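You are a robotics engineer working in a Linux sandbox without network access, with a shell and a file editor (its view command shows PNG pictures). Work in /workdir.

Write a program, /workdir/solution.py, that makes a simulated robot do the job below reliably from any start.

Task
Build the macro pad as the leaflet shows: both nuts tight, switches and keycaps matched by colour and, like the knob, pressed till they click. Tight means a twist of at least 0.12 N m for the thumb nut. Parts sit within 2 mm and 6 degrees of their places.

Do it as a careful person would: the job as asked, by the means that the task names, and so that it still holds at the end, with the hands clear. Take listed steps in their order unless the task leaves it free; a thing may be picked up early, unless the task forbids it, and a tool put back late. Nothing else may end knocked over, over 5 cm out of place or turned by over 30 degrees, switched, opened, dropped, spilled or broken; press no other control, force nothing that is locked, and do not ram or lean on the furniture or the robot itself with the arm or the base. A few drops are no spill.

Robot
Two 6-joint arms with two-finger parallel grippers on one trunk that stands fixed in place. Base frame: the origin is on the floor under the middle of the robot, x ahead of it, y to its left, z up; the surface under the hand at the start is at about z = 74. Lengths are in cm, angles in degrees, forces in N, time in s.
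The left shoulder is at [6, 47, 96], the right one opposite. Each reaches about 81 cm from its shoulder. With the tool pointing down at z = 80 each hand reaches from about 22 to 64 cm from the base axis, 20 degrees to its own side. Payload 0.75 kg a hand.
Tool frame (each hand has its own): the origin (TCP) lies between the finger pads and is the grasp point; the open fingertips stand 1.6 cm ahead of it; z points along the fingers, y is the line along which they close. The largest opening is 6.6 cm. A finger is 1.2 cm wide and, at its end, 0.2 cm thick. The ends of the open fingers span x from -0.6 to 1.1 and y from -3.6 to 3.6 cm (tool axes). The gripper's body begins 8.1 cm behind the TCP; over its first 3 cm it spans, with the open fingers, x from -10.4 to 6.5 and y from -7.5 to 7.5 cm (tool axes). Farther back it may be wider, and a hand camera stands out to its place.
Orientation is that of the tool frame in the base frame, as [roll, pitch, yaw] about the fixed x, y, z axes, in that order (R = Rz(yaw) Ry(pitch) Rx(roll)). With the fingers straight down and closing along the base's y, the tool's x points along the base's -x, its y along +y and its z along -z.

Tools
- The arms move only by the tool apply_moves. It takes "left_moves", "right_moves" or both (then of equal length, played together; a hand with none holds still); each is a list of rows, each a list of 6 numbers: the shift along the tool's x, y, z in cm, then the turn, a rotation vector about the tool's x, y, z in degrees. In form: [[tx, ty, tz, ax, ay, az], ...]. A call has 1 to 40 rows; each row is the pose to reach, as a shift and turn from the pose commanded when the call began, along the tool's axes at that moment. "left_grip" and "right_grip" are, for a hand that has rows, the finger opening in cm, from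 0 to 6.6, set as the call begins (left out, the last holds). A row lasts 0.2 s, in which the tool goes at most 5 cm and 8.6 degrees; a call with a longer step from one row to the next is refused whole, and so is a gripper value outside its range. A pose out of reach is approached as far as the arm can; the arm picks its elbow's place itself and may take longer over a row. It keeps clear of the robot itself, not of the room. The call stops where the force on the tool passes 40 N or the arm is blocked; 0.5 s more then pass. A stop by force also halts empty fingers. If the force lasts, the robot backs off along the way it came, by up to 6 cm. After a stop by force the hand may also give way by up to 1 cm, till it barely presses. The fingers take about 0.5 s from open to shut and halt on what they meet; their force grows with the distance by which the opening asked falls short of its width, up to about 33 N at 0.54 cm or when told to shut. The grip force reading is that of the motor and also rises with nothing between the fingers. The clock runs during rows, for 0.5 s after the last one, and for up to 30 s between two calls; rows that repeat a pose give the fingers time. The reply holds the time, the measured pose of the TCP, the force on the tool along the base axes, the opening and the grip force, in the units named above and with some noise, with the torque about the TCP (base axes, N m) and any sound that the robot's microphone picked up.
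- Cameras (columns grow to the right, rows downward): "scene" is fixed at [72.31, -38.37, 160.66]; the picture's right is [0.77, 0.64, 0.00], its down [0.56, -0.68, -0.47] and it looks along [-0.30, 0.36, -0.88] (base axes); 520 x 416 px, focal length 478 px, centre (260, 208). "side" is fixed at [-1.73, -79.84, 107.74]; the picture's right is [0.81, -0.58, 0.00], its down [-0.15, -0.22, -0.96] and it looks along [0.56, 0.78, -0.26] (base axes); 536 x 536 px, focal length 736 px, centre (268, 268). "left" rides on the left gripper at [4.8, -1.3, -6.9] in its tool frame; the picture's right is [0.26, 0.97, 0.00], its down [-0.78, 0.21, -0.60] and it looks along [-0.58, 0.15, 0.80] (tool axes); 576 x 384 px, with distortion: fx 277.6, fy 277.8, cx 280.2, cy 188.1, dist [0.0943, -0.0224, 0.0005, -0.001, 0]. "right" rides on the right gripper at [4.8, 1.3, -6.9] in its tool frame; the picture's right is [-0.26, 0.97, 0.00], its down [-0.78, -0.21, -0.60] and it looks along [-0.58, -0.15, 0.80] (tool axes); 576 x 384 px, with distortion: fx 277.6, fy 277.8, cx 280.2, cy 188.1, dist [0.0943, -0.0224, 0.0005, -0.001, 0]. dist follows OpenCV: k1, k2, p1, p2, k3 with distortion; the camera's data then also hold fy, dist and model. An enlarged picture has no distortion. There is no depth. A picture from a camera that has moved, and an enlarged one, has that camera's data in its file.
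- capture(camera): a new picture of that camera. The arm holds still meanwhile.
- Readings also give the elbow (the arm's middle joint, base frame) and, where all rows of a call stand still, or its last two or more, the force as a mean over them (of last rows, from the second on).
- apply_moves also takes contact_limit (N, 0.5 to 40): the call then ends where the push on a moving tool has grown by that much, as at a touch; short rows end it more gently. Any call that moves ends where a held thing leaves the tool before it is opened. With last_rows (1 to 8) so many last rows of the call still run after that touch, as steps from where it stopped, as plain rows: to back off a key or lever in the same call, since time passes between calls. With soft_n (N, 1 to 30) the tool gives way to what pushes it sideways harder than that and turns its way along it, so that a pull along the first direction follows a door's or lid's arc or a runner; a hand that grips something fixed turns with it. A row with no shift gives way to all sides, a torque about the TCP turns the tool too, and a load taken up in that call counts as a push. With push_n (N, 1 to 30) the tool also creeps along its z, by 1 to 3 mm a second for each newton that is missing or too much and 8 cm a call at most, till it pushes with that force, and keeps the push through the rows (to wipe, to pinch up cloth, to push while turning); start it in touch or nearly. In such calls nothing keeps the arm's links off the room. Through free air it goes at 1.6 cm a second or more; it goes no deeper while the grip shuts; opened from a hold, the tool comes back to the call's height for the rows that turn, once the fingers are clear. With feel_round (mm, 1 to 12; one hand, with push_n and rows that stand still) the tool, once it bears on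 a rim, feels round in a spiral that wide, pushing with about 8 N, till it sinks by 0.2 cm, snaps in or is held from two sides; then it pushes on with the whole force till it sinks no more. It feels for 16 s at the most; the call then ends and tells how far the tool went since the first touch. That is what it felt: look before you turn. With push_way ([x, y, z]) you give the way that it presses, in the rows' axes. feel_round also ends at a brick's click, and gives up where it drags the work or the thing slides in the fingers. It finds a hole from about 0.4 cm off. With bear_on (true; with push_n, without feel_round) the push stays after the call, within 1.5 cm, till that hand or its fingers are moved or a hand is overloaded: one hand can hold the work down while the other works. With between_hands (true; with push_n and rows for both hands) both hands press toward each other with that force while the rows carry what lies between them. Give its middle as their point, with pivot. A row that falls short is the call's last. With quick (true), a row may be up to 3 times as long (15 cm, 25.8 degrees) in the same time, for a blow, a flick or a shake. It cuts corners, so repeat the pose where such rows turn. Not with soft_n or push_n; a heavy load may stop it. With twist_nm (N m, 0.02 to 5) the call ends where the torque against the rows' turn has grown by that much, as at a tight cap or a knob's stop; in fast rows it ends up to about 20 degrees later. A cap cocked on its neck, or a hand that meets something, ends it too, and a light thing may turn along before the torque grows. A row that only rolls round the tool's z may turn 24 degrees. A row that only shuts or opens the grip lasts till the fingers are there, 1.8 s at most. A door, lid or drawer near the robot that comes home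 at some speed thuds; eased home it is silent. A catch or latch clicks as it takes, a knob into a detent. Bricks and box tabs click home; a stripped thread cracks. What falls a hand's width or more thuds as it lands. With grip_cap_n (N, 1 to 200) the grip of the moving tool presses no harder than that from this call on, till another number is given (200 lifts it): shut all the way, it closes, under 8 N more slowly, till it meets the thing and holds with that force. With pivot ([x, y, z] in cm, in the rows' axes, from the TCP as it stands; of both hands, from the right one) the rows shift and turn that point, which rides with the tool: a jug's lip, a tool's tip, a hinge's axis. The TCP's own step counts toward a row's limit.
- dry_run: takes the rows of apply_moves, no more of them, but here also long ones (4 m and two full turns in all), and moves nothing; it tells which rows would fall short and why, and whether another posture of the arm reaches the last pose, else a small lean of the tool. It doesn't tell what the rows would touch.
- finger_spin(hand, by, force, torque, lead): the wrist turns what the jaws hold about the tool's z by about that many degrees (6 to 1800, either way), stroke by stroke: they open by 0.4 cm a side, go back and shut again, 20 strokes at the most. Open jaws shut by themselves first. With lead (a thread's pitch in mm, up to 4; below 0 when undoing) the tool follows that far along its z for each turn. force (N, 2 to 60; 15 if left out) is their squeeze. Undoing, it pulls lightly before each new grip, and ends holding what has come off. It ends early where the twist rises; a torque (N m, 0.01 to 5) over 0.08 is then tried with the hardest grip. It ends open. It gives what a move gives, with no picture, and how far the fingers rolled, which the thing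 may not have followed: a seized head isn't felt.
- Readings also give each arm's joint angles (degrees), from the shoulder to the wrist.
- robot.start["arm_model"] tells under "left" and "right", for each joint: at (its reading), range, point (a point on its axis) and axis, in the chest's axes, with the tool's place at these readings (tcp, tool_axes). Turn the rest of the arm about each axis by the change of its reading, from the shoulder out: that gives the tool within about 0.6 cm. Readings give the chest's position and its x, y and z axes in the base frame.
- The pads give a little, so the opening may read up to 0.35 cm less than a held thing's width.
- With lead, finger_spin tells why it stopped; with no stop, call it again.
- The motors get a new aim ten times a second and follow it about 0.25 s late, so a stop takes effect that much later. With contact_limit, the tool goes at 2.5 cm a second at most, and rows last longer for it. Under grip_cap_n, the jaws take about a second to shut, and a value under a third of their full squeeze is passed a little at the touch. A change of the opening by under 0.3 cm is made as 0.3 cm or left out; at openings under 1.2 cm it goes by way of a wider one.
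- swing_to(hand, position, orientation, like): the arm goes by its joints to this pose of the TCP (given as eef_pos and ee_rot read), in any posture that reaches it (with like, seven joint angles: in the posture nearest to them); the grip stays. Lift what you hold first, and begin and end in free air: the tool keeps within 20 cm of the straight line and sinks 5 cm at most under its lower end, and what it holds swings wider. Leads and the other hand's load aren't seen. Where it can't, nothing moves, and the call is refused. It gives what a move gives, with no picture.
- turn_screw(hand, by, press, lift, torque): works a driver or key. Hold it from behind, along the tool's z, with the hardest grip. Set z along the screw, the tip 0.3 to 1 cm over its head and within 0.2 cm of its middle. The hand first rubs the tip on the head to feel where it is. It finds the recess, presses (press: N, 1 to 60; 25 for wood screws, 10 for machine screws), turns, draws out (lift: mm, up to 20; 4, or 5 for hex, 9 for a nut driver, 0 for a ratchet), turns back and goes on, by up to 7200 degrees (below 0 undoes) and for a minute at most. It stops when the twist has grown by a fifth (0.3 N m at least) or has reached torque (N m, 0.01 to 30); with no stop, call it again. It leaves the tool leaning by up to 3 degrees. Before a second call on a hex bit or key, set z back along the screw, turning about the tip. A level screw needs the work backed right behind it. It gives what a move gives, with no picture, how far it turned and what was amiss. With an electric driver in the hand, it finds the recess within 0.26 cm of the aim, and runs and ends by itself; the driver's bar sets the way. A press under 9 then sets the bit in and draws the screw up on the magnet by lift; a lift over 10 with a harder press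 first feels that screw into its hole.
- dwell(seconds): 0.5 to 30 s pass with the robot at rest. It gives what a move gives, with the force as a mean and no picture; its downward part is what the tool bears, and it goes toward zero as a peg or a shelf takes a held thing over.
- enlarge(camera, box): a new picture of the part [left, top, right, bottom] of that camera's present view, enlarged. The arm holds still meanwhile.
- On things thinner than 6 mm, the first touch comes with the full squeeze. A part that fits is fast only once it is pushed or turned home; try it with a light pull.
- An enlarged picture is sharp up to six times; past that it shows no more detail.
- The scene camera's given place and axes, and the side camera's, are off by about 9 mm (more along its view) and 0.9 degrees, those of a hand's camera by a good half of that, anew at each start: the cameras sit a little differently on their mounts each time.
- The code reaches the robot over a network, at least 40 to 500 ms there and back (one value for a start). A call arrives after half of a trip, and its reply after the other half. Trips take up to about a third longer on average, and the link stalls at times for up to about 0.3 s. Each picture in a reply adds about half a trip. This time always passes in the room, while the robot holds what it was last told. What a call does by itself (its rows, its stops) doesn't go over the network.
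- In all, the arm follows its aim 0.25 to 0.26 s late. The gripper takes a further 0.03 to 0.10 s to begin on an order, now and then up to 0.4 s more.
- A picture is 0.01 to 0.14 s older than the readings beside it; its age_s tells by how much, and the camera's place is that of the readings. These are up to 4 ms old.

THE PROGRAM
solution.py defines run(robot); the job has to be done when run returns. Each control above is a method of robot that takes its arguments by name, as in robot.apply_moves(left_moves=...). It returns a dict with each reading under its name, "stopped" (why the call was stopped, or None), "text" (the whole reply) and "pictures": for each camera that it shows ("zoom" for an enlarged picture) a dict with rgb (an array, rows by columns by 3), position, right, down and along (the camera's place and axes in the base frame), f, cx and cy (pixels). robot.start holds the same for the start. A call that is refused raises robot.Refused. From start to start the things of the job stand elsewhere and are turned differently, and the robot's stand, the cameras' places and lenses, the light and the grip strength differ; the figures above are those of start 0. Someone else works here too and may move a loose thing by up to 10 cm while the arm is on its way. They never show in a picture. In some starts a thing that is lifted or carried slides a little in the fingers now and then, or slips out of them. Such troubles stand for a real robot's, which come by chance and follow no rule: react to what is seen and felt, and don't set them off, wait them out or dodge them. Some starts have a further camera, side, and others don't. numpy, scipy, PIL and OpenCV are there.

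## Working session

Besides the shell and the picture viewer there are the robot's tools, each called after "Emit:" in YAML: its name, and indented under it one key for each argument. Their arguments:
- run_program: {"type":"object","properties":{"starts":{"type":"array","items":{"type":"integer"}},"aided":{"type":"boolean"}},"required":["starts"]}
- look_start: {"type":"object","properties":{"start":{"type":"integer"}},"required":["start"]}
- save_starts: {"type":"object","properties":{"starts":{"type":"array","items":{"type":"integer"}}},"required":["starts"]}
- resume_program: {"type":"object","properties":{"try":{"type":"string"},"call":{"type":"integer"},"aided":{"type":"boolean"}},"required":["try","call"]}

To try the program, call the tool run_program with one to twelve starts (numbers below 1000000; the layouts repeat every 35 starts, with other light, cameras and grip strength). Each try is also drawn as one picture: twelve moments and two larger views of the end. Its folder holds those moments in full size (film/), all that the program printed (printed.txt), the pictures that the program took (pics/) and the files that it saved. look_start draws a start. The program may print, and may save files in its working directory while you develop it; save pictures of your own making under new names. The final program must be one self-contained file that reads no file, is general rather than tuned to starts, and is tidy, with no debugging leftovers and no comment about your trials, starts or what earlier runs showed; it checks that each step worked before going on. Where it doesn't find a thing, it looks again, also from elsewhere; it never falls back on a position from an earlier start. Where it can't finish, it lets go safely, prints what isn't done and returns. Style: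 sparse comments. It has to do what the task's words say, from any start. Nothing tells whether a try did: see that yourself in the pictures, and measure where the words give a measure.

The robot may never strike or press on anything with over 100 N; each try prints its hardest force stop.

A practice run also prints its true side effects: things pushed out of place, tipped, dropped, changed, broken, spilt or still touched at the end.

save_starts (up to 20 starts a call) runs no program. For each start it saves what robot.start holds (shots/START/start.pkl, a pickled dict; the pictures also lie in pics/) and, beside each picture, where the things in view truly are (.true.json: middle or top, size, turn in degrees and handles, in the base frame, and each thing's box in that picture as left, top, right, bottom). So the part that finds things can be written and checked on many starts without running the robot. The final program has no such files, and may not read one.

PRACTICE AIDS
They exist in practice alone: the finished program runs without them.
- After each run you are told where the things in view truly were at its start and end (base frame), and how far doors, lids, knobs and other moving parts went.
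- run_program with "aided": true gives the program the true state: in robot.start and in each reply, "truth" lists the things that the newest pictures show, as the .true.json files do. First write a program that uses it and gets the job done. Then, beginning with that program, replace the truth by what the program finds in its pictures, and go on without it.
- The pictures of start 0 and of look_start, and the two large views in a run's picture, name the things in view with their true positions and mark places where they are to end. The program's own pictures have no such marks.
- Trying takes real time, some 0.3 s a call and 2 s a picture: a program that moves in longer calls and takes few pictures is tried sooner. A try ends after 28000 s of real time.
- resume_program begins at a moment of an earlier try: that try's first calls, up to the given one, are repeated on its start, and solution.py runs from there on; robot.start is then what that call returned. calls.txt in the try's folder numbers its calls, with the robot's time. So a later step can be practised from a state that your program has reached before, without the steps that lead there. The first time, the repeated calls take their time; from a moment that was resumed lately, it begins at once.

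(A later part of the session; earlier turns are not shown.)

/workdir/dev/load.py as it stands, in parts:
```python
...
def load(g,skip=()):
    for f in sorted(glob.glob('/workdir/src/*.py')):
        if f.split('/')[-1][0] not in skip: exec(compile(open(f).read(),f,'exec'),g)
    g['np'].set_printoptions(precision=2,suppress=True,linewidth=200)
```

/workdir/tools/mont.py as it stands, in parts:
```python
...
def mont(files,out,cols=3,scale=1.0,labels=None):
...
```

```bash
cd /workdir; cat src/d_arm.py src/e_world.py
```

```text
# ---------------------------------------------------------------- the arms

AXES = (2, 1, 1, 2, 1, 2)
LINKS = ((0, 0, 0), (0, 0, 0), (5.955, 0, 30), (0, 0, 30), (0, 0, 0), (0, 0, 0))
HAND = 20.0
LOWEST, HIGHEST = np.array([-120, -95, 22, -100, 12, -168.0]), np.array([120, 67.5, 165, 100, 120, 168.0])
PLAY = np.array([0.28, 0.68, 0.3, 0.05, 0.03, 0.25])
GIVE = np.array([0, 0.2, 0.2, 0, 0, 0])
MOUNT = {'left': frame((4.8, -1.3, -6.9), turn((-31.15, -24.0, 72.5))),
         'right': frame((4.8, 1.3, -6.9), turn((-25.66, -33.42, 100.83)))}
DOWN = np.diag([-1.0, 1.0, -1.0, 1.0])


class Trouble(Exception):
    pass


def downward(point, yaw=0.0, lean=0.0):
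    """A tool pose; at yaw 0 the camera is on the side of -x and a lean points the fingers toward +x."""
    return frame(point, turn((0, 0, yaw)) @ turn((0, -lean, 0))) @ DOWN


def loads(q):
    """How each of three flex terms bends the joints."""
    a = np.radians(q)
    upper, fore = np.sin(a[1] + 0.196), np.sin(a[1] + a[2])
    hand = fore * np.cos(a[4]) + np.cos(a[1] + a[2]) * np.sin(a[4]) * np.cos(a[3])
    out = np.zeros((6, 3))
    out[1, 0], out[2, 1], out[4, 2] = upper + 0.6 * fore + 0.15 * hand, fore + 0.3 * hand, hand
    return out


def sag(q):
    return np.array([0, -0.9 * loads(q)[1, 0], -0.55, 0, 0, 0])


class Arm:
    """One arm. Poses are true ones: errors holds its joint offsets, flex and camera mount."""

    def __init__(self, robot, state, hand):
        self.robot, self.state, self.hand = robot, state, hand
        side = 1 if hand == 'right' else -1
        self.signs = np.array([side, 1, 1, side, 1, side])
        self.shoulder = np.array([6.0, -47.0 * side, 96.0])
        self.lens = state['pictures'][hand]
        self.errors = np.zeros(15)
        self.lag = np.zeros(6)

    def call(self, name, **arguments):
        reply = getattr(self.robot, name)(**arguments)
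        self.state.update(reply)
        return reply

    def reading(self, name):
        return np.array(self.state[f'{self.hand}_{name}'], float)

    def chain(self, q):
        frames = [frame(self.shoulder)]
        for axis, link, angle in zip(AXES, LINKS, q * self.signs):
            frames.append(frames[-1] @ frame(link, turn(np.eye(3)[axis] * angle)))
        return frames[1:] + [frames[-1] @ frame((0, 0, HAND))]

    def rates(self, frames, pose):
        """Shift and turn of a pose that rides on the hand, in its own axes, per degree of each joint."""
        axes = np.array([F[:3, k] for F, k in zip(frames, AXES)]) * self.signs[:, None]
        levers = pose[:3, 3] - np.array([F[:3, 3] for F in frames[:6]])
        return np.c_[np.radians(np.cross(axes, levers)) @ pose[:3, :3], axes @ pose[:3, :3]].T

    def joints(self):
        """The joint readings, sharpened by the finer reading of the TCP."""
        q = np.delete(self.reading('joint angles'), 2)
        frames = self.chain(q)
        read = frame(self.reading('eef_pos'), Rotation.from_euler('xyz', self.reading('ee_rot'), True).as_matrix())
        weight = np.array([5, 5, 5, 1, 1, 1.0])
        A = np.r_[self.rates(frames, frames[-1]) * weight[:, None], np.eye(6)]
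        return q + np.linalg.lstsq(A, np.r_[gap(frames[-1], read) * weight, np.zeros(6)], rcond=None)[0]

    def bend(self, q):
        return self.errors[:6] + loads(q) @ self.errors[6:9]

    def tool(self, q=None):
        q = self.joints() if q is None else q
        return self.chain(q + self.bend(q))[-1]

    def mount(self):
        return MOUNT[self.hand] @ step(self.errors[9:])

    def solve(self, pose):
        """Joint readings that put the tool at a pose; None if it is out of reach."""
        wrist = pose[:3, 3] - HAND * pose[:3, 2] - self.shoulder
        out, upper, fore = np.hypot(*wrist[:2]), norm(LINKS[2]), norm(LINKS[3])
        cosine = (wrist @ wrist - upper ** 2 - fore ** 2) / (2 * upper * fore)
        if abs(cosine) >= 1:
            return None
        elbow, kink = np.arccos(cosine), np.arctan2(LINKS[2][0], LINKS[2][2])
        rise = np.arctan2(out, wrist[2]) - np.arctan2(fore * np.sin(elbow), upper + fore * cosine)
        q = np.degrees([np.arctan2(wrist[1], wrist[0]), rise - kink, elbow + kink])
        W = (turn((0, 0, q[0])) @ turn((0, q[1] + q[2], 0))).T @ pose[:3, :3]
        q = np.r_[q, np.degrees([np.arctan2(W[1, 2], W[0, 2]), np.arccos(np.clip(W[2, 2], -1, 1)),
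                                 np.arctan2(W[2, 1], -W[2, 0])])] * self.signs
        q = q - self.bend(q - self.bend(q))
        return q if np.all((q > LOWEST) & (q < HIGHEST)) else None

    def bearing(self, point):
        return np.degrees(np.arctan2(point[1] - self.shoulder[1], point[0] - self.shoulder[0]))

    def vantage(self, point, distance, yaw=0.0, slant=12):
        """Joints from which a point shows above the fingers, looked at as steeply as the arm can."""
        for slant in range(slant, 66, 4):
            ray = turn((0, 0, self.bearing(point))) @ turn((0, -slant, 0)) @ -UP
            down = unit(np.cross(ray, turn((0, 0, yaw))[:, 1]))
            camera = frame(point - distance * ray, np.c_[np.cross(down, ray), down, ray] @ turn((-23.7, 0, 0)))
            q = self.solve(camera @ inv(self.mount()))
            if q is not None and q[2] > 32:
                return q
        return None

    def play(self, path, grip=None, hold=0, **options):
        """Run the joints through a path, one row each, aiming ahead by their sag and friction."""
        before = last = self.joints()
        start, rows, way = self.chain(before + sag(before) + self.lag)[-1], [], np.zeros(6)
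        for q in path:
            way, last = np.clip(way + (q - last) / 0.12, -1, 1), q
            aim = q + sag(q) + PLAY * way
            rows.append(gap(start, self.chain(aim)[-1]).tolist())
        options[f'{self.hand}_moves'] = rows + rows[-1:] * hold
        if grip is not None:
            options[f'{self.hand}_grip'] = float(np.clip(grip, 0, 6.6))
        reply = self.call('apply_moves', **options)
        now = self.joints()
        lag = aim - now - sag(now)
        due = np.where(np.abs(now - before) > 0.5, PLAY * way, np.clip(lag, -PLAY, PLAY))
        self.lag = due if reply['stopped'] else due + np.clip(0.6 * (lag - due), -0.25, 0.25)
        return reply

    def stay(self, grip=None, rows=1, **options):
        options[f'{self.hand}_moves'] = [[0.0] * 6] * rows
        if grip is not None:
            options[f'{self.hand}_grip'] = float(np.clip(grip, 0, 6.6))
        return self.call('apply_moves', **options)

    def lean(self, force):
        """Bear down harder by a force, straight, through the give of the shoulder and the elbow."""
        q = self.joints()
        frames = self.chain(q)
        sink = frames[-1][2, :3] @ self.rates(frames, frames[-1])[:3]
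        first = q + sag(q) + self.lag
        aim = first - GIVE * np.degrees(sink) / 100 * force
        hop = gap(self.chain(first)[-1], self.chain(aim)[-1])
        reply = self.call('apply_moves', **{f'{self.hand}_moves': [(hop * s).tolist() for s in (0.33, 0.67, 1, 1)]})
        now = self.joints()
        self.lag = -sag(now) if reply['stopped'] else aim - now - sag(now)
        return reply

    def sweep(self, goal, pace=3.2, **options):
        """Go to joint angles along the straight line in joint space."""
        start = self.joints()
        marks = [self.chain(q)[-1] for q in np.linspace(start, goal, 9)]
        hops = np.array([gap(a, b) for a, b in zip(marks, marks[1:])])
        need = 8 * max(np.linalg.norm(hops[:, :3], axis=1).max() / pace, np.linalg.norm(hops[:, 3:], axis=1).max() / 6)
        return self.follow([start + (goal - start) * s for s in easing(need)], **options)

    def slide(self, pose, pace=2.0, **options):
        """Go to a pose along the straight line in space."""
        start = self.tool()
        hop = gap(start, pose)
        path = [self.solve(start @ step(hop * s)) for s in easing(max(norm(hop[:3]) / pace, norm(hop[3:]) / 5))]
        if path[-1] is None:
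            raise Trouble(f'the {self.hand} hand cannot reach {pose[:3, 3].round(1)}')
        return self.follow([q for q in path if q is not None], **options)

    def follow(self, path, **options):
        for k in range(0, len(path), 34):
            reply = self.play(path[k:k + 34], **options)
            if reply['stopped']:
                break
        return reply

    def settle(self, pose, point=(0, 0, TIP_Z), side=0.05, height=0.08):
        """Close in on a pose: by all joints while far off, then by the wrist, which sticks least."""
        point = frame(point)
        for attempt in range(5):
            q = self.joints()
            frames = self.chain(q + self.bend(q))
            here = frames[-1] @ point
            miss = gap(here, pose @ point)
            off = here[:3, :3] @ miss[:3]
            rough = norm(off[:2]) > 0.3 or norm(miss[3:5]) > 1.2
            if not rough and norm(off[:2]) < side and abs(off[2]) < height and abs(miss[5]) < 0.6:
                break
            J = self.rates(frames, here)
            J[:3] = here[:3, :3] @ J[:3]
            weight = np.array([30, 30, 30 * (rough or abs(off[2]) > height), 1, 1, 3])
            used = np.array([rough, rough or abs(off[2]) > height, rough, True, True, True], bool)
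            change = np.zeros(6)
            change[used] = np.linalg.lstsq(J[:, used] * weight[:, None], np.r_[off, miss[3:]] * weight, rcond=None)[0]
            self.play([q + change * 0.6, q + change])
        return gap(self.tool() @ point, pose @ point)


def easing(need):
    """Shares of the way for rows that start and end gently and are at most 1 / need long."""
    count = int(np.ceil(need)) + 3
    speed = np.minimum(np.minimum(np.arange(1, count + 1) / 2, np.arange(count, 0, -1) ** 1.5 / 6), 1)
    return np.cumsum(speed) / speed.sum()


# ---------------------------------------------------------------- where things are, and how the arms err

RESTING = np.array([5, 5, 0.03, 0.2, 0.2, 60])
ERRORS = np.r_[[2.5] * 6, [0.5] * 3, [0.5] * 3, [0.5] * 3]
ROUND = ('nut', 'knob')
LARGE = ('case', 'board', 'plate')


class Thing:
    def __init__(self, kind, pose, colour=None, spread=RESTING):
        self.kind, self.pose, self.colour = kind, pose, colour
        self.rest, self.spread = pose, np.array(spread, float)
        self.shape = SHAPES[kind]

    def __str__(self):
        return f'{self.colour} {self.kind}' if self.colour else self.kind

    @property
    def place(self):
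        return self.pose[:3, 3]


class View(Picture):
    """An enlarged picture of a hand camera, of the given width in cm about a point."""

    def __init__(self, arm, point=None, width=None, box=None):
        if box is None:
            lens = arm.lens
            x, y, z = apply(inv(arm.tool() @ arm.mount()), point)
            square_radius = min((x * x + y * y) / z ** 2, 2)
            bulge = 1 + lens['dist'][0] * square_radius + lens['dist'][1] * square_radius ** 2
            whole = np.array(lens['rgb'].shape[1::-1])
            size = whole * np.clip(lens['f'] * width / z / whole[0], 1 / 6, 1)
            centre = lens['f'] * bulge * np.array([x, y]) / z + (lens['cx'], lens['cy'])
            corner = np.clip(centre - size / 2, 0, whole - size)
            box = np.r_[corner, corner + size]
        super().__init__(arm.call('enlarge', camera=arm.hand, box=[int(v) for v in box])['pictures']['zoom'])
        self.arm, self.q, self.opening = arm, arm.joints(), float(arm.reading('width'))
        self.blockers = [(finger_shape(self.opening, 0.06), inv(arm.mount()))]

    def camera(self):
        return self.arm.tool(self.q) @ self.arm.mount()

    def local(self, pose):
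        return inv(self.camera()) @ pose

    def ground(self, pixel, height=TABLE):
        camera = self.camera()
        ray = self.ray(pixel) @ camera[:3, :3].T
        return camera[:3, 3] + ray * (height - camera[2, 3]) / np.minimum(ray[..., 2:], -0.05)


class World:
    """Fits the arms' errors and the things' poses to all sightings at once."""

    def __init__(self, arms):
        self.arms, self.sightings = arms, []

    def note(self, view, thing, found):
        """A thing of None stands for the fingers of the hand that took the view."""
        noise = np.diag(np.square([0.025, 0.025, 0.025, 0.1, 0.1, 0.1]))
        sight = found.pose[:3, 3] @ found.pose[:3, :3]
        small = thing is not None and thing.kind not in LARGE
        noise[:3, :3] += np.outer(sight, sight) * (0.012 if small else 0.003) ** 2
        if small:
            noise[3:, 3:] += np.diag(np.square([1, 1, 500 if thing.kind in ROUND else 0.5]))
        weight = np.linalg.solve(np.eye(6) + found.info @ noise, found.info)
        self.sightings.append((view.arm, view.q, thing, found.pose, weight))

    def adjust(self, rounds=2):
        things = list({id(s[2]): s[2] for s in self.sightings if s[2] is not None}.values())
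        slots = {id(thing): 30 + 6 * k for k, thing in enumerate(things)}
        stiff = 1 / np.concatenate([ERRORS, ERRORS, *(thing.spread for thing in things)]) ** 2
        for _ in range(rounds):
            H = np.diag(stiff)
            push = stiff * np.concatenate([-arm.errors for arm in self.arms] + [gap(t.pose, t.rest) for t in things])
            for arm, q, thing, seen, weight in self.sightings:
                J, columns = np.zeros((6, 15)), 15 * self.arms.index(arm) + np.arange(15)
                due = inv(arm.mount())
                if thing is not None:
                    frames = arm.chain(q + arm.bend(q))
                    due = due @ inv(frames[-1]) @ thing.pose
                    J[:, :6] = -arm.rates(frames, thing.pose)
                    J[:, 6:9] = J[:, :6] @ loads(q)
                    J, columns = np.c_[J, np.eye(6)], np.r_[columns, slots[id(thing)] + np.arange(6)]
                back = due[:3, :3].T
                J[:3, 9:12] = J[3:, 12:15] = -back
                J[:3, 12:15] = -back @ np.radians(np.cross(np.eye(3), due[:3, 3])).T
                miss = gap(due, seen)
                weight = weight / (1 + miss @ weight @ miss / 25) ** 0.75
                H[np.ix_(columns, columns)] += J.T @ weight @ J
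                push[columns] += J.T @ weight @ miss
            change = np.linalg.solve(H, push)
            for k, arm in enumerate(self.arms):
                arm.errors = arm.errors + change[15 * k:15 * k + 15]
            for thing in things:
                thing.pose = thing.pose @ step(change[slots[id(thing)]:][:6])
```

```bash
cd /workdir; cat dev/load.py dev/exp.py solution.py tools/mont.py
```

```text
import glob,sys
def load(g,skip=()):
    for f in sorted(glob.glob('/workdir/src/*.py')):
        if f.split('/')[-1][0] not in skip: exec(compile(open(f).read(),f,'exec'),g)
    g['np'].set_printoptions(precision=2,suppress=True,linewidth=200)
# helpers for aided experiments; exec'd after src
import pickle,os
NAMES={'macro pad case':'case','circuit board':'board','switch plate':'plate','thumb nut':'nut','pad switch':'switch','pad keycap':'cap'}
def truth_pose(t):
    k=NAMES[t['name']];x,y,z=t['centre']
    if k=='plate':return flat(x,y,z-0.25,t['yaw'])
    if k=='board':return flat(x,y,z-1.3,t['yaw'])@flat(0,-0.28,0)
    return flat(x,y,74,t['yaw'])
def draw(pic,items,name=None,s=1):
    im=cv2.resize(pic.rgb[...,::-1],None,fx=s,fy=s,interpolation=cv2.INTER_CUBIC)
    for shape,pose in items:
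        P,_,_=outline(pic,shape,pose,6,[i for i in items if i[0] is not shape])
        for u in (pic.project(apply(pose,P))+0.5)*s-0.5: cv2.circle(im,tuple(int(x*16) for x in u),12,(0,0,255),-1,cv2.LINE_AA,4)
    if name:cv2.imwrite(name,im)
    return im
def fingers(w,arm):
    for o in (5.0,2.0):
        arm.play([arm.joints()],grip=o,hold=3)
        v=View(arm,apply(arm.tool(),(PAD_X,0,0.7)),o+3.5);v.blockers=[];sh=finger_shape(v.opening);P=inv(arm.mount())
        if o==5: f=search(v,sh,[frame(P[:3,3]*k,P) for k in(0.85,0.9,0.95,1,1.05,1.1,1.15)],1.5,(.5,.5,.5,.6,.6,.6),0.07)[0]
        else: f=fit(v,sh,P,(.3,.3,.3,.6,.6,.6),0.2)
        w.note(v,None,f);w.adjust(3)
        if f.score<0.8:print('fingers',round(f.score,2),arm.errors[9:])
def aim_at(arm,P,yaw,lean,d):
    R=downward((0,0,0),yaw,lean);return frame(np.array(P)-R[:3,:3]@(1.0,0,d),R)
def sight(w,arm,t,width,radius=0.6,name=None,ks=(1,),yaws=(0,),point=None):
    v=View(arm,apply(t.pose,(0,0,0.7)) if point is None else point,width);P=v.local(t.pose)
    f=search(v,t.shape,[frame(P[:3,3]*k,P)@flat(0,0,0,a) for k in ks for a in yaws],radius,(1,1,1,3,3,5),0.1 if t.kind in LARGE else 0.05)[0]
    e=gap(P,f.pose)
    if f.score>0.5:w.note(v,t,f);w.adjust(3)
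    print(arm.hand[0],t,round(f.score,2),'innov',e)
    if name:draw(v,[(t.shape,f.pose)],name)
    return v,f
PARK={'left':(24,42,100),'right':(24,-42,100)}
def park(a):a.sweep(a.solve(downward(PARK[a.hand],-10 if a.hand=='left' else 10)))
def bearing(a,p):return np.degrees(np.arctan2(p[1]-a.shoulder[1],p[0]-a.shoulder[0]))
def up(a,z=84):
    T=a.tool()
    if T[2,3]<z-1:
        for dz in np.arange(z-T[2,3],0,-1):
            G=frame((0,0,dz))@T
            if a.solve(G) is not None:return a.slide(G)
def dump(name,**k):
    rb=k['L'].robot
    for a in(k['L'],k['R']):a.robot=None
    st={x:k['L'].state.pop(x) for x in('pictures','truth') if x in k['L'].state}
    import types;m=sys.modules.setdefault('snap',types.ModuleType('snap'))
    for c in list(globals().values()):
        if isinstance(c,type) and c.__name__ in OWN:c.__module__='snap';setattr(m,c.__name__,c)
    pickle.dump(k,open(name,'wb'))
    for a in(k['L'],k['R']):a.robot=rb
    k['L'].state.update(st)
OWN=('Arm','World','Thing','Shape','View','Picture','Fit','Job')
def restore(name,robot):
    import types;m=sys.modules.setdefault('snap',types.ModuleType('snap'))
    for c in list(globals().values()):
        if isinstance(c,type) and c.__name__ in OWN:c.__module__='snap';setattr(m,c.__name__,c)
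    k=pickle.load(open(name,'rb'))
    for a in(k['L'],k['R']):a.robot=robot
    k['L'].state.update(robot.start);return k
def txt(r,h='left'):
    t=r['text'];keep=[l for l in t.split('\n') if not l.startswith(('left_','right_','chest','time'))]
    return f"{r[h+'_eef_pos']} F{r[h+'_wrist_force']} w{r[h+'_width']} g{r[h+'_gripper_force']} "+' / '.join(keep)
TIP=frame((PAD_X,0,TIP_Z))
def tips(p,yaw,lean=0):return downward(p,yaw,lean)@inv(TIP)
def lift(T,h):return frame((0,0,h))@T
def grip(a,o,hold=0,**k):return a.stay(o,1+hold,**k)
def inhand(a,kind,H,width,spread=(.3,.05,.15,2,5,2),name=None,reach=0.25):
    v=View(a,apply(a.tool()@H,(0,0,0.5)),width);P=inv(a.mount())@H
    f=fit(v,SHAPES[kind],P,spread,reach);print('inhand',round(f.score,2),f.count,gap(P,f.pose))
    if name:draw(v,[(SHAPES[kind],f.pose)],name)
    return a.mount()@f.pose,v
def relook(w,a,t,v,held,name=None,reach=0.25):
    P=v.local(t.pose);f=fit(v,t.shape,P,(.3,.3,.3,1,1,2),reach,held);print('relook',round(f.score,2),f.count,gap(P,f.pose))
    if f.score>0.5:w.note(v,t,f);w.adjust()
    if name:draw(v,[(t.shape,f.pose)]+held,name)
_call=Arm.call
NCALL=[0]
def call(s,name,**k):
    r=_call(s,name,**k);NCALL[0]+=1
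    a={x:(y if not x.endswith('_moves') else f'{len(y)} rows {np.array(y[-1])}') for x,y in k.items()}
    t=txt({**s.state,**r},s.hand) if name!='enlarge' else ''
    t=' / '.join(x for x in t.split(' / ') if 'joints allow' not in x or x.startswith('['))
    import re;t=re.sub(r"(left|right) joints allow a turn about the tool's z of: \[.*?\]",'',t)
    open('log.txt','a').write(f"{NCALL[0]} {s.state['time']:.0f}s {s.hand[0]} {name} {a} -> {t}\n")
    if r.get('stopped'):print('  STOP',NCALL[0],r['stopped'][:110])
    return r
Arm.call=call
_txt=txt
def txt(r,h='left'):
    import re;return re.sub(r"(left|right) joints allow a turn about the tool's z of: \[.*?\]",'',_txt(r,h))
def fetch(w,a,t,yaw,tip,width,n,x=PAD_X):
    H0=inv(downward((0,0,tip),0)@inv(frame((x,0,TIP_Z))))
    def G():
        y=yaw if t.kind in ROUND else yaw+wrap(yaw_of(t.pose)-yaw,90)
        return flat(*t.place,y)@inv(H0)
    up(a,82);a.sweep(a.solve(lift(G(),4.5)),grip=width+1.4);sight(w,a,t,7,1.0,name=n+'1.png',yaws=(0,) if t.kind in ROUND else (-4,0,4))
    a.slide(lift(G(),1.0));a.settle(lift(G(),0.7));a.slide(G(),pace=0.3);print(a.settle(G(),side=0.08))
    r=grip(a,0,hold=2);print(txt(r,a.hand));H=inv(a.tool())@G()@H0;H[1,3]=0
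    a.slide(lift(a.tool(),5));H,v=inhand(a,t.kind,H,5,(.2,.03,.06,1,5,2),n+'2.png');return H
import sys; sys.path.insert(0,'/workdir/dev')
from load import load; load(globals()); exec(open('/workdir/dev/exp.py').read())
def run(robot):
    state=dict(robot.start);L,R=Arm(robot,state,'left'),Arm(robot,state,'right');w=World([L,R]);log=[]
    truth=robot.start['truth'];init=View.__init__
    def rec(v,a,*x,**k):
        init(v,a,*x,**k);z=state['pictures']['zoom']
        log.append(dict(tag=tag,hand=a.hand,q=v.q,opening=v.opening,f=z['f'],cx=z['cx'],cy=z['cy'],png=cv2.imencode('.png',z['rgb'])[1]))
    View.__init__=rec
    tag='fingers';park(R);park(L);fingers(w,L);fingers(w,R);L.stay(6.6);R.stay(6.6)
    T=[Thing(NAMES[t['name']],truth_pose(t)) for t in truth[:3]]
    for a,ys in((R,(-30,-12)),(L,(42,24,6))):
        for i,y in enumerate(ys):
            for x in (26,38.5,51,63)[::1-2*(i%2)]:
                tag=('survey',x,y);p=np.array([x,y,74.]);q=a.vantage(p,37)
                if q is None:print('none',x,y);continue
                a.sweep(q);View(a,box=(184,0,376,128))
        for t in T[:3] if a is L else T[:1]:
            for yaw,d in ((0,36),(a.bearing(t.place)-40,26),(a.bearing(t.place)+40,26))[:3 if t is T[0] else 1]:
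                tag=('large',t.kind);q=a.vantage(t.place,d,yaw)
                if q is not None:a.sweep(q);View(a,t.place,28)
        park(a)
    pickle.dump((truth,log),open('survey.pkl','wb'))
import sys,cv2,numpy as np
def mont(files,out,cols=3,scale=1.0,labels=None):
    ims=[cv2.imread(f) if isinstance(f,str) else f for f in files]
    ims=[cv2.resize(i,None,fx=scale,fy=scale,interpolation=cv2.INTER_AREA if scale<1 else cv2.INTER_CUBIC) for i in ims]
    h=max(i.shape[0] for i in ims);w=max(i.shape[1] for i in ims)
    rows=(len(ims)+cols-1)//cols
    M=np.zeros((rows*h,cols*w,3),np.uint8)
    for k,i in enumerate(ims):
        r,c=divmod(k,cols);M[r*h:r*h+i.shape[0],c*w:c*w+i.shape[1]]=i
        l=labels[k] if labels else (files[k][-28:] if isinstance(files[k],str) else str(k))
        cv2.putText(M,l,(c*w+4,r*h+14),0,0.45,(0,255,255),1)
    cv2.imwrite(out,M)
if __name__=='__main__':
    mont(sys.argv[4:],sys.argv[1],int(sys.argv[2]),float(sys.argv[3]))
```

View /workdir/start0/pics/000_scene.png

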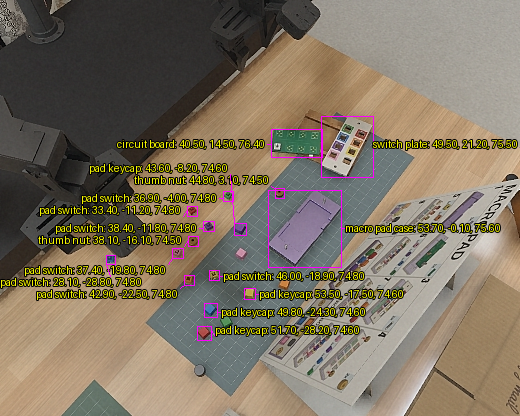

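Emit:
run_program:
  starts: [0,3]
  aided: true

```text
start 0: the program ran to its end; ended at 87 s after 70 calls; force stops 0; side effects: none; picture: runs/026_start0/film.png
truly, at the start (base frame, cm): macro pad case middle [53.7, -0.1, 75.6], turned -90.0 degrees; circuit board middle [40.5, 14.5, 76.4], turned -151.0 degrees; switch plate middle [49.5, 21.2, 75.5], turned -79.0 degrees; thumb nut middle [38.1, -16.1, 74.5], turned 19.0 degrees; thumb nut middle [44.8, 3.1, 74.5], turned -123.0 degrees; pad switch middle [36.9, -4.0, 74.8], turned 94.0 degrees; pad switch middle [33.4, -11.2, 74.8], turned -12.0 degrees; pad switch middle [37.4, -19.8, 74.8], turned 108.0 degrees; pad switch middle [28.1, -28.8, 74.8], turned 131.0 degrees; pad switch middle [46.0, -18.9, 74.8], turned -119.0 degrees; pad switch middle [38.4, -11.8, 74.8], turned -106.0 degrees; pad switch middle [42.9, -22.5, 74.8], turned -66.0 degrees; pad keycap middle [43.6, -8.2, 74.6], turned -169.0 degrees; pad keycap middle [53.5, -17.5, 74.6], turned -151.0 degrees; pad keycap middle [49.8, -24.3, 74.6], turned -92.0 degrees; pad keycap middle [51.7, -28.2, 74.6], turned -98.0 degrees
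truly, at the end (base frame, cm): macro pad case middle [53.7, -0.1, 75.6], turned -90.0 degrees; circuit board middle [40.5, 14.5, 76.4], turned -151.0 degrees; switch plate middle [49.5, 21.2, 75.5], turned -79.0 degrees; thumb nut middle [38.1, -16.1, 74.5], turned 19.0 degrees; thumb nut middle [44.8, 3.1, 74.5], turned -123.0 degrees; pad switch middle [36.9, -4.0, 74.8], turned 94.0 degrees; pad switch middle [33.4, -11.2, 74.8], turned -12.0 degrees; pad switch middle [37.4, -19.8, 74.8], turned 108.0 degrees; pad switch middle [28.1, -28.8, 74.8], turned 131.0 degrees; pad switch middle [46.0, -18.9, 74.8], turned -119.0 degrees; pad switch middle [38.4, -11.8, 74.8], turned -106.0 degrees; pad switch middle [42.9, -22.5, 74.8], turned -66.0 degrees; pad keycap middle [43.6, -8.2, 74.6], turned -169.0 degrees; pad keycap middle [53.5, -17.5, 74.6], turned -151.0 degrees; pad keycap middle [49.8, -24.3, 74.6], turned -92.0 degrees; pad keycap middle [51.7, -28.2, 74.6], turned -98.0 degrees

start 3: the program ran to its end; ended at 124 s after 70 calls; force stops 0; side effects: none; picture: runs/026_start3/film.png
truly, at the start (base frame, cm): macro pad case middle [53.6, 16.0, 75.6], turned -85.0 degrees; circuit board middle [41.7, 43.9, 76.2], turned -85.0 degrees; switch plate middle [50.5, 38.7, 75.5], turned -78.0 degrees; thumb nut middle [39.5, 7.7, 74.5], turned 111.0 degrees; thumb nut middle [47.1, 5.1, 74.5], turned -47.0 degrees; pad switch middle [42.1, -6.2, 74.8], turned 56.0 degrees; pad switch middle [38.8, 1.1, 74.8], turned -158.0 degrees; pad switch middle [33.7, -0.8, 74.8], turned -27.0 degrees; pad switch middle [37.3, -20.4, 74.8], turned -96.0 degrees; pad switch middle [38.1, 12.7, 74.8], turned -51.0 degrees; pad switch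 middle [51.1, -9.7, 74.8], turned -108.0 degrees; pad switch middle [46.8, -8.6, 74.8], turned -51.0 degrees; pad keycap middle [43.7, 12.0, 74.6], turned -73.0 degrees; pad keycap middle [48.0, -3.6, 74.6], turned -90.0 degrees; pad keycap middle [54.1, -1.4, 74.6], turned -5.0 degrees; pad keycap middle [45.3, -13.4, 74.6], turned -162.0 degrees
truly, at the end (base frame, cm): macro pad case middle [53.6, 16.0, 75.6], turned -85.0 degrees; circuit board middle [41.7, 43.9, 76.2], turned -85.0 degrees; switch plate middle [50.5, 38.7, 75.5], turned -78.0 degrees; thumb nut middle [39.5, 7.7, 74.5], turned 111.0 degrees; thumb nut middle [47.1, 5.1, 74.5], turned -47.0 degrees; pad switch middle [42.1, -6.2, 74.8], turned 56.0 degrees; pad switch middle [38.8, 1.1, 74.8], turned -158.0 degrees; pad switch middle [33.7, -0.8, 74.8], turned -27.0 degrees; pad switch middle [37.3, -20.4, 74.8], turned -96.0 degrees; pad switch middle [38.1, 12.7, 74.8], turned -51.0 degrees; pad switch middle [51.1, -9.7, 74.8], turned -108.0 degrees; pad switch middle [46.8, -8.6, 74.8], turned -51.0 degrees; pad keycap middle [43.7, 12.0, 74.6], turned -73.0 degrees; pad keycap middle [48.0, -3.6, 74.6], turned -90.0 degrees; pad keycap middle [54.1, -1.4, 74.6], turned -5.0 degrees; pad keycap middle [45.3, -13.4, 74.6], turned -162.0 degrees
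```

```bash
cd /workdir; cat runs/026_start0/printed.txt runs/026_start3/printed.txt; cat > tools/sv.py <<'E'
import sys,pickle,cv2,numpy as np
sys.path.insert(0,'/workdir/tools');from mont import mont
truth,log=pickle.load(open(sys.argv[1]+'/survey.pkl','rb'))
L=[l for l in log if l['tag']!='fingers']
print(L[0]['f'],cv2.imdecode(L[0]['png'],1).shape)
mont([cv2.imdecode(l['png'],1)[...,::-1].copy() for l in L],'view/m.png',5,0.6,[l['hand'][0]+str(l['tag']) for l in L])
E
python tools/sv.py runs/026_start0; du -sh runs/026_start0
```

```text
844.7 (384, 576, 3)
23M	runs/026_start0
```

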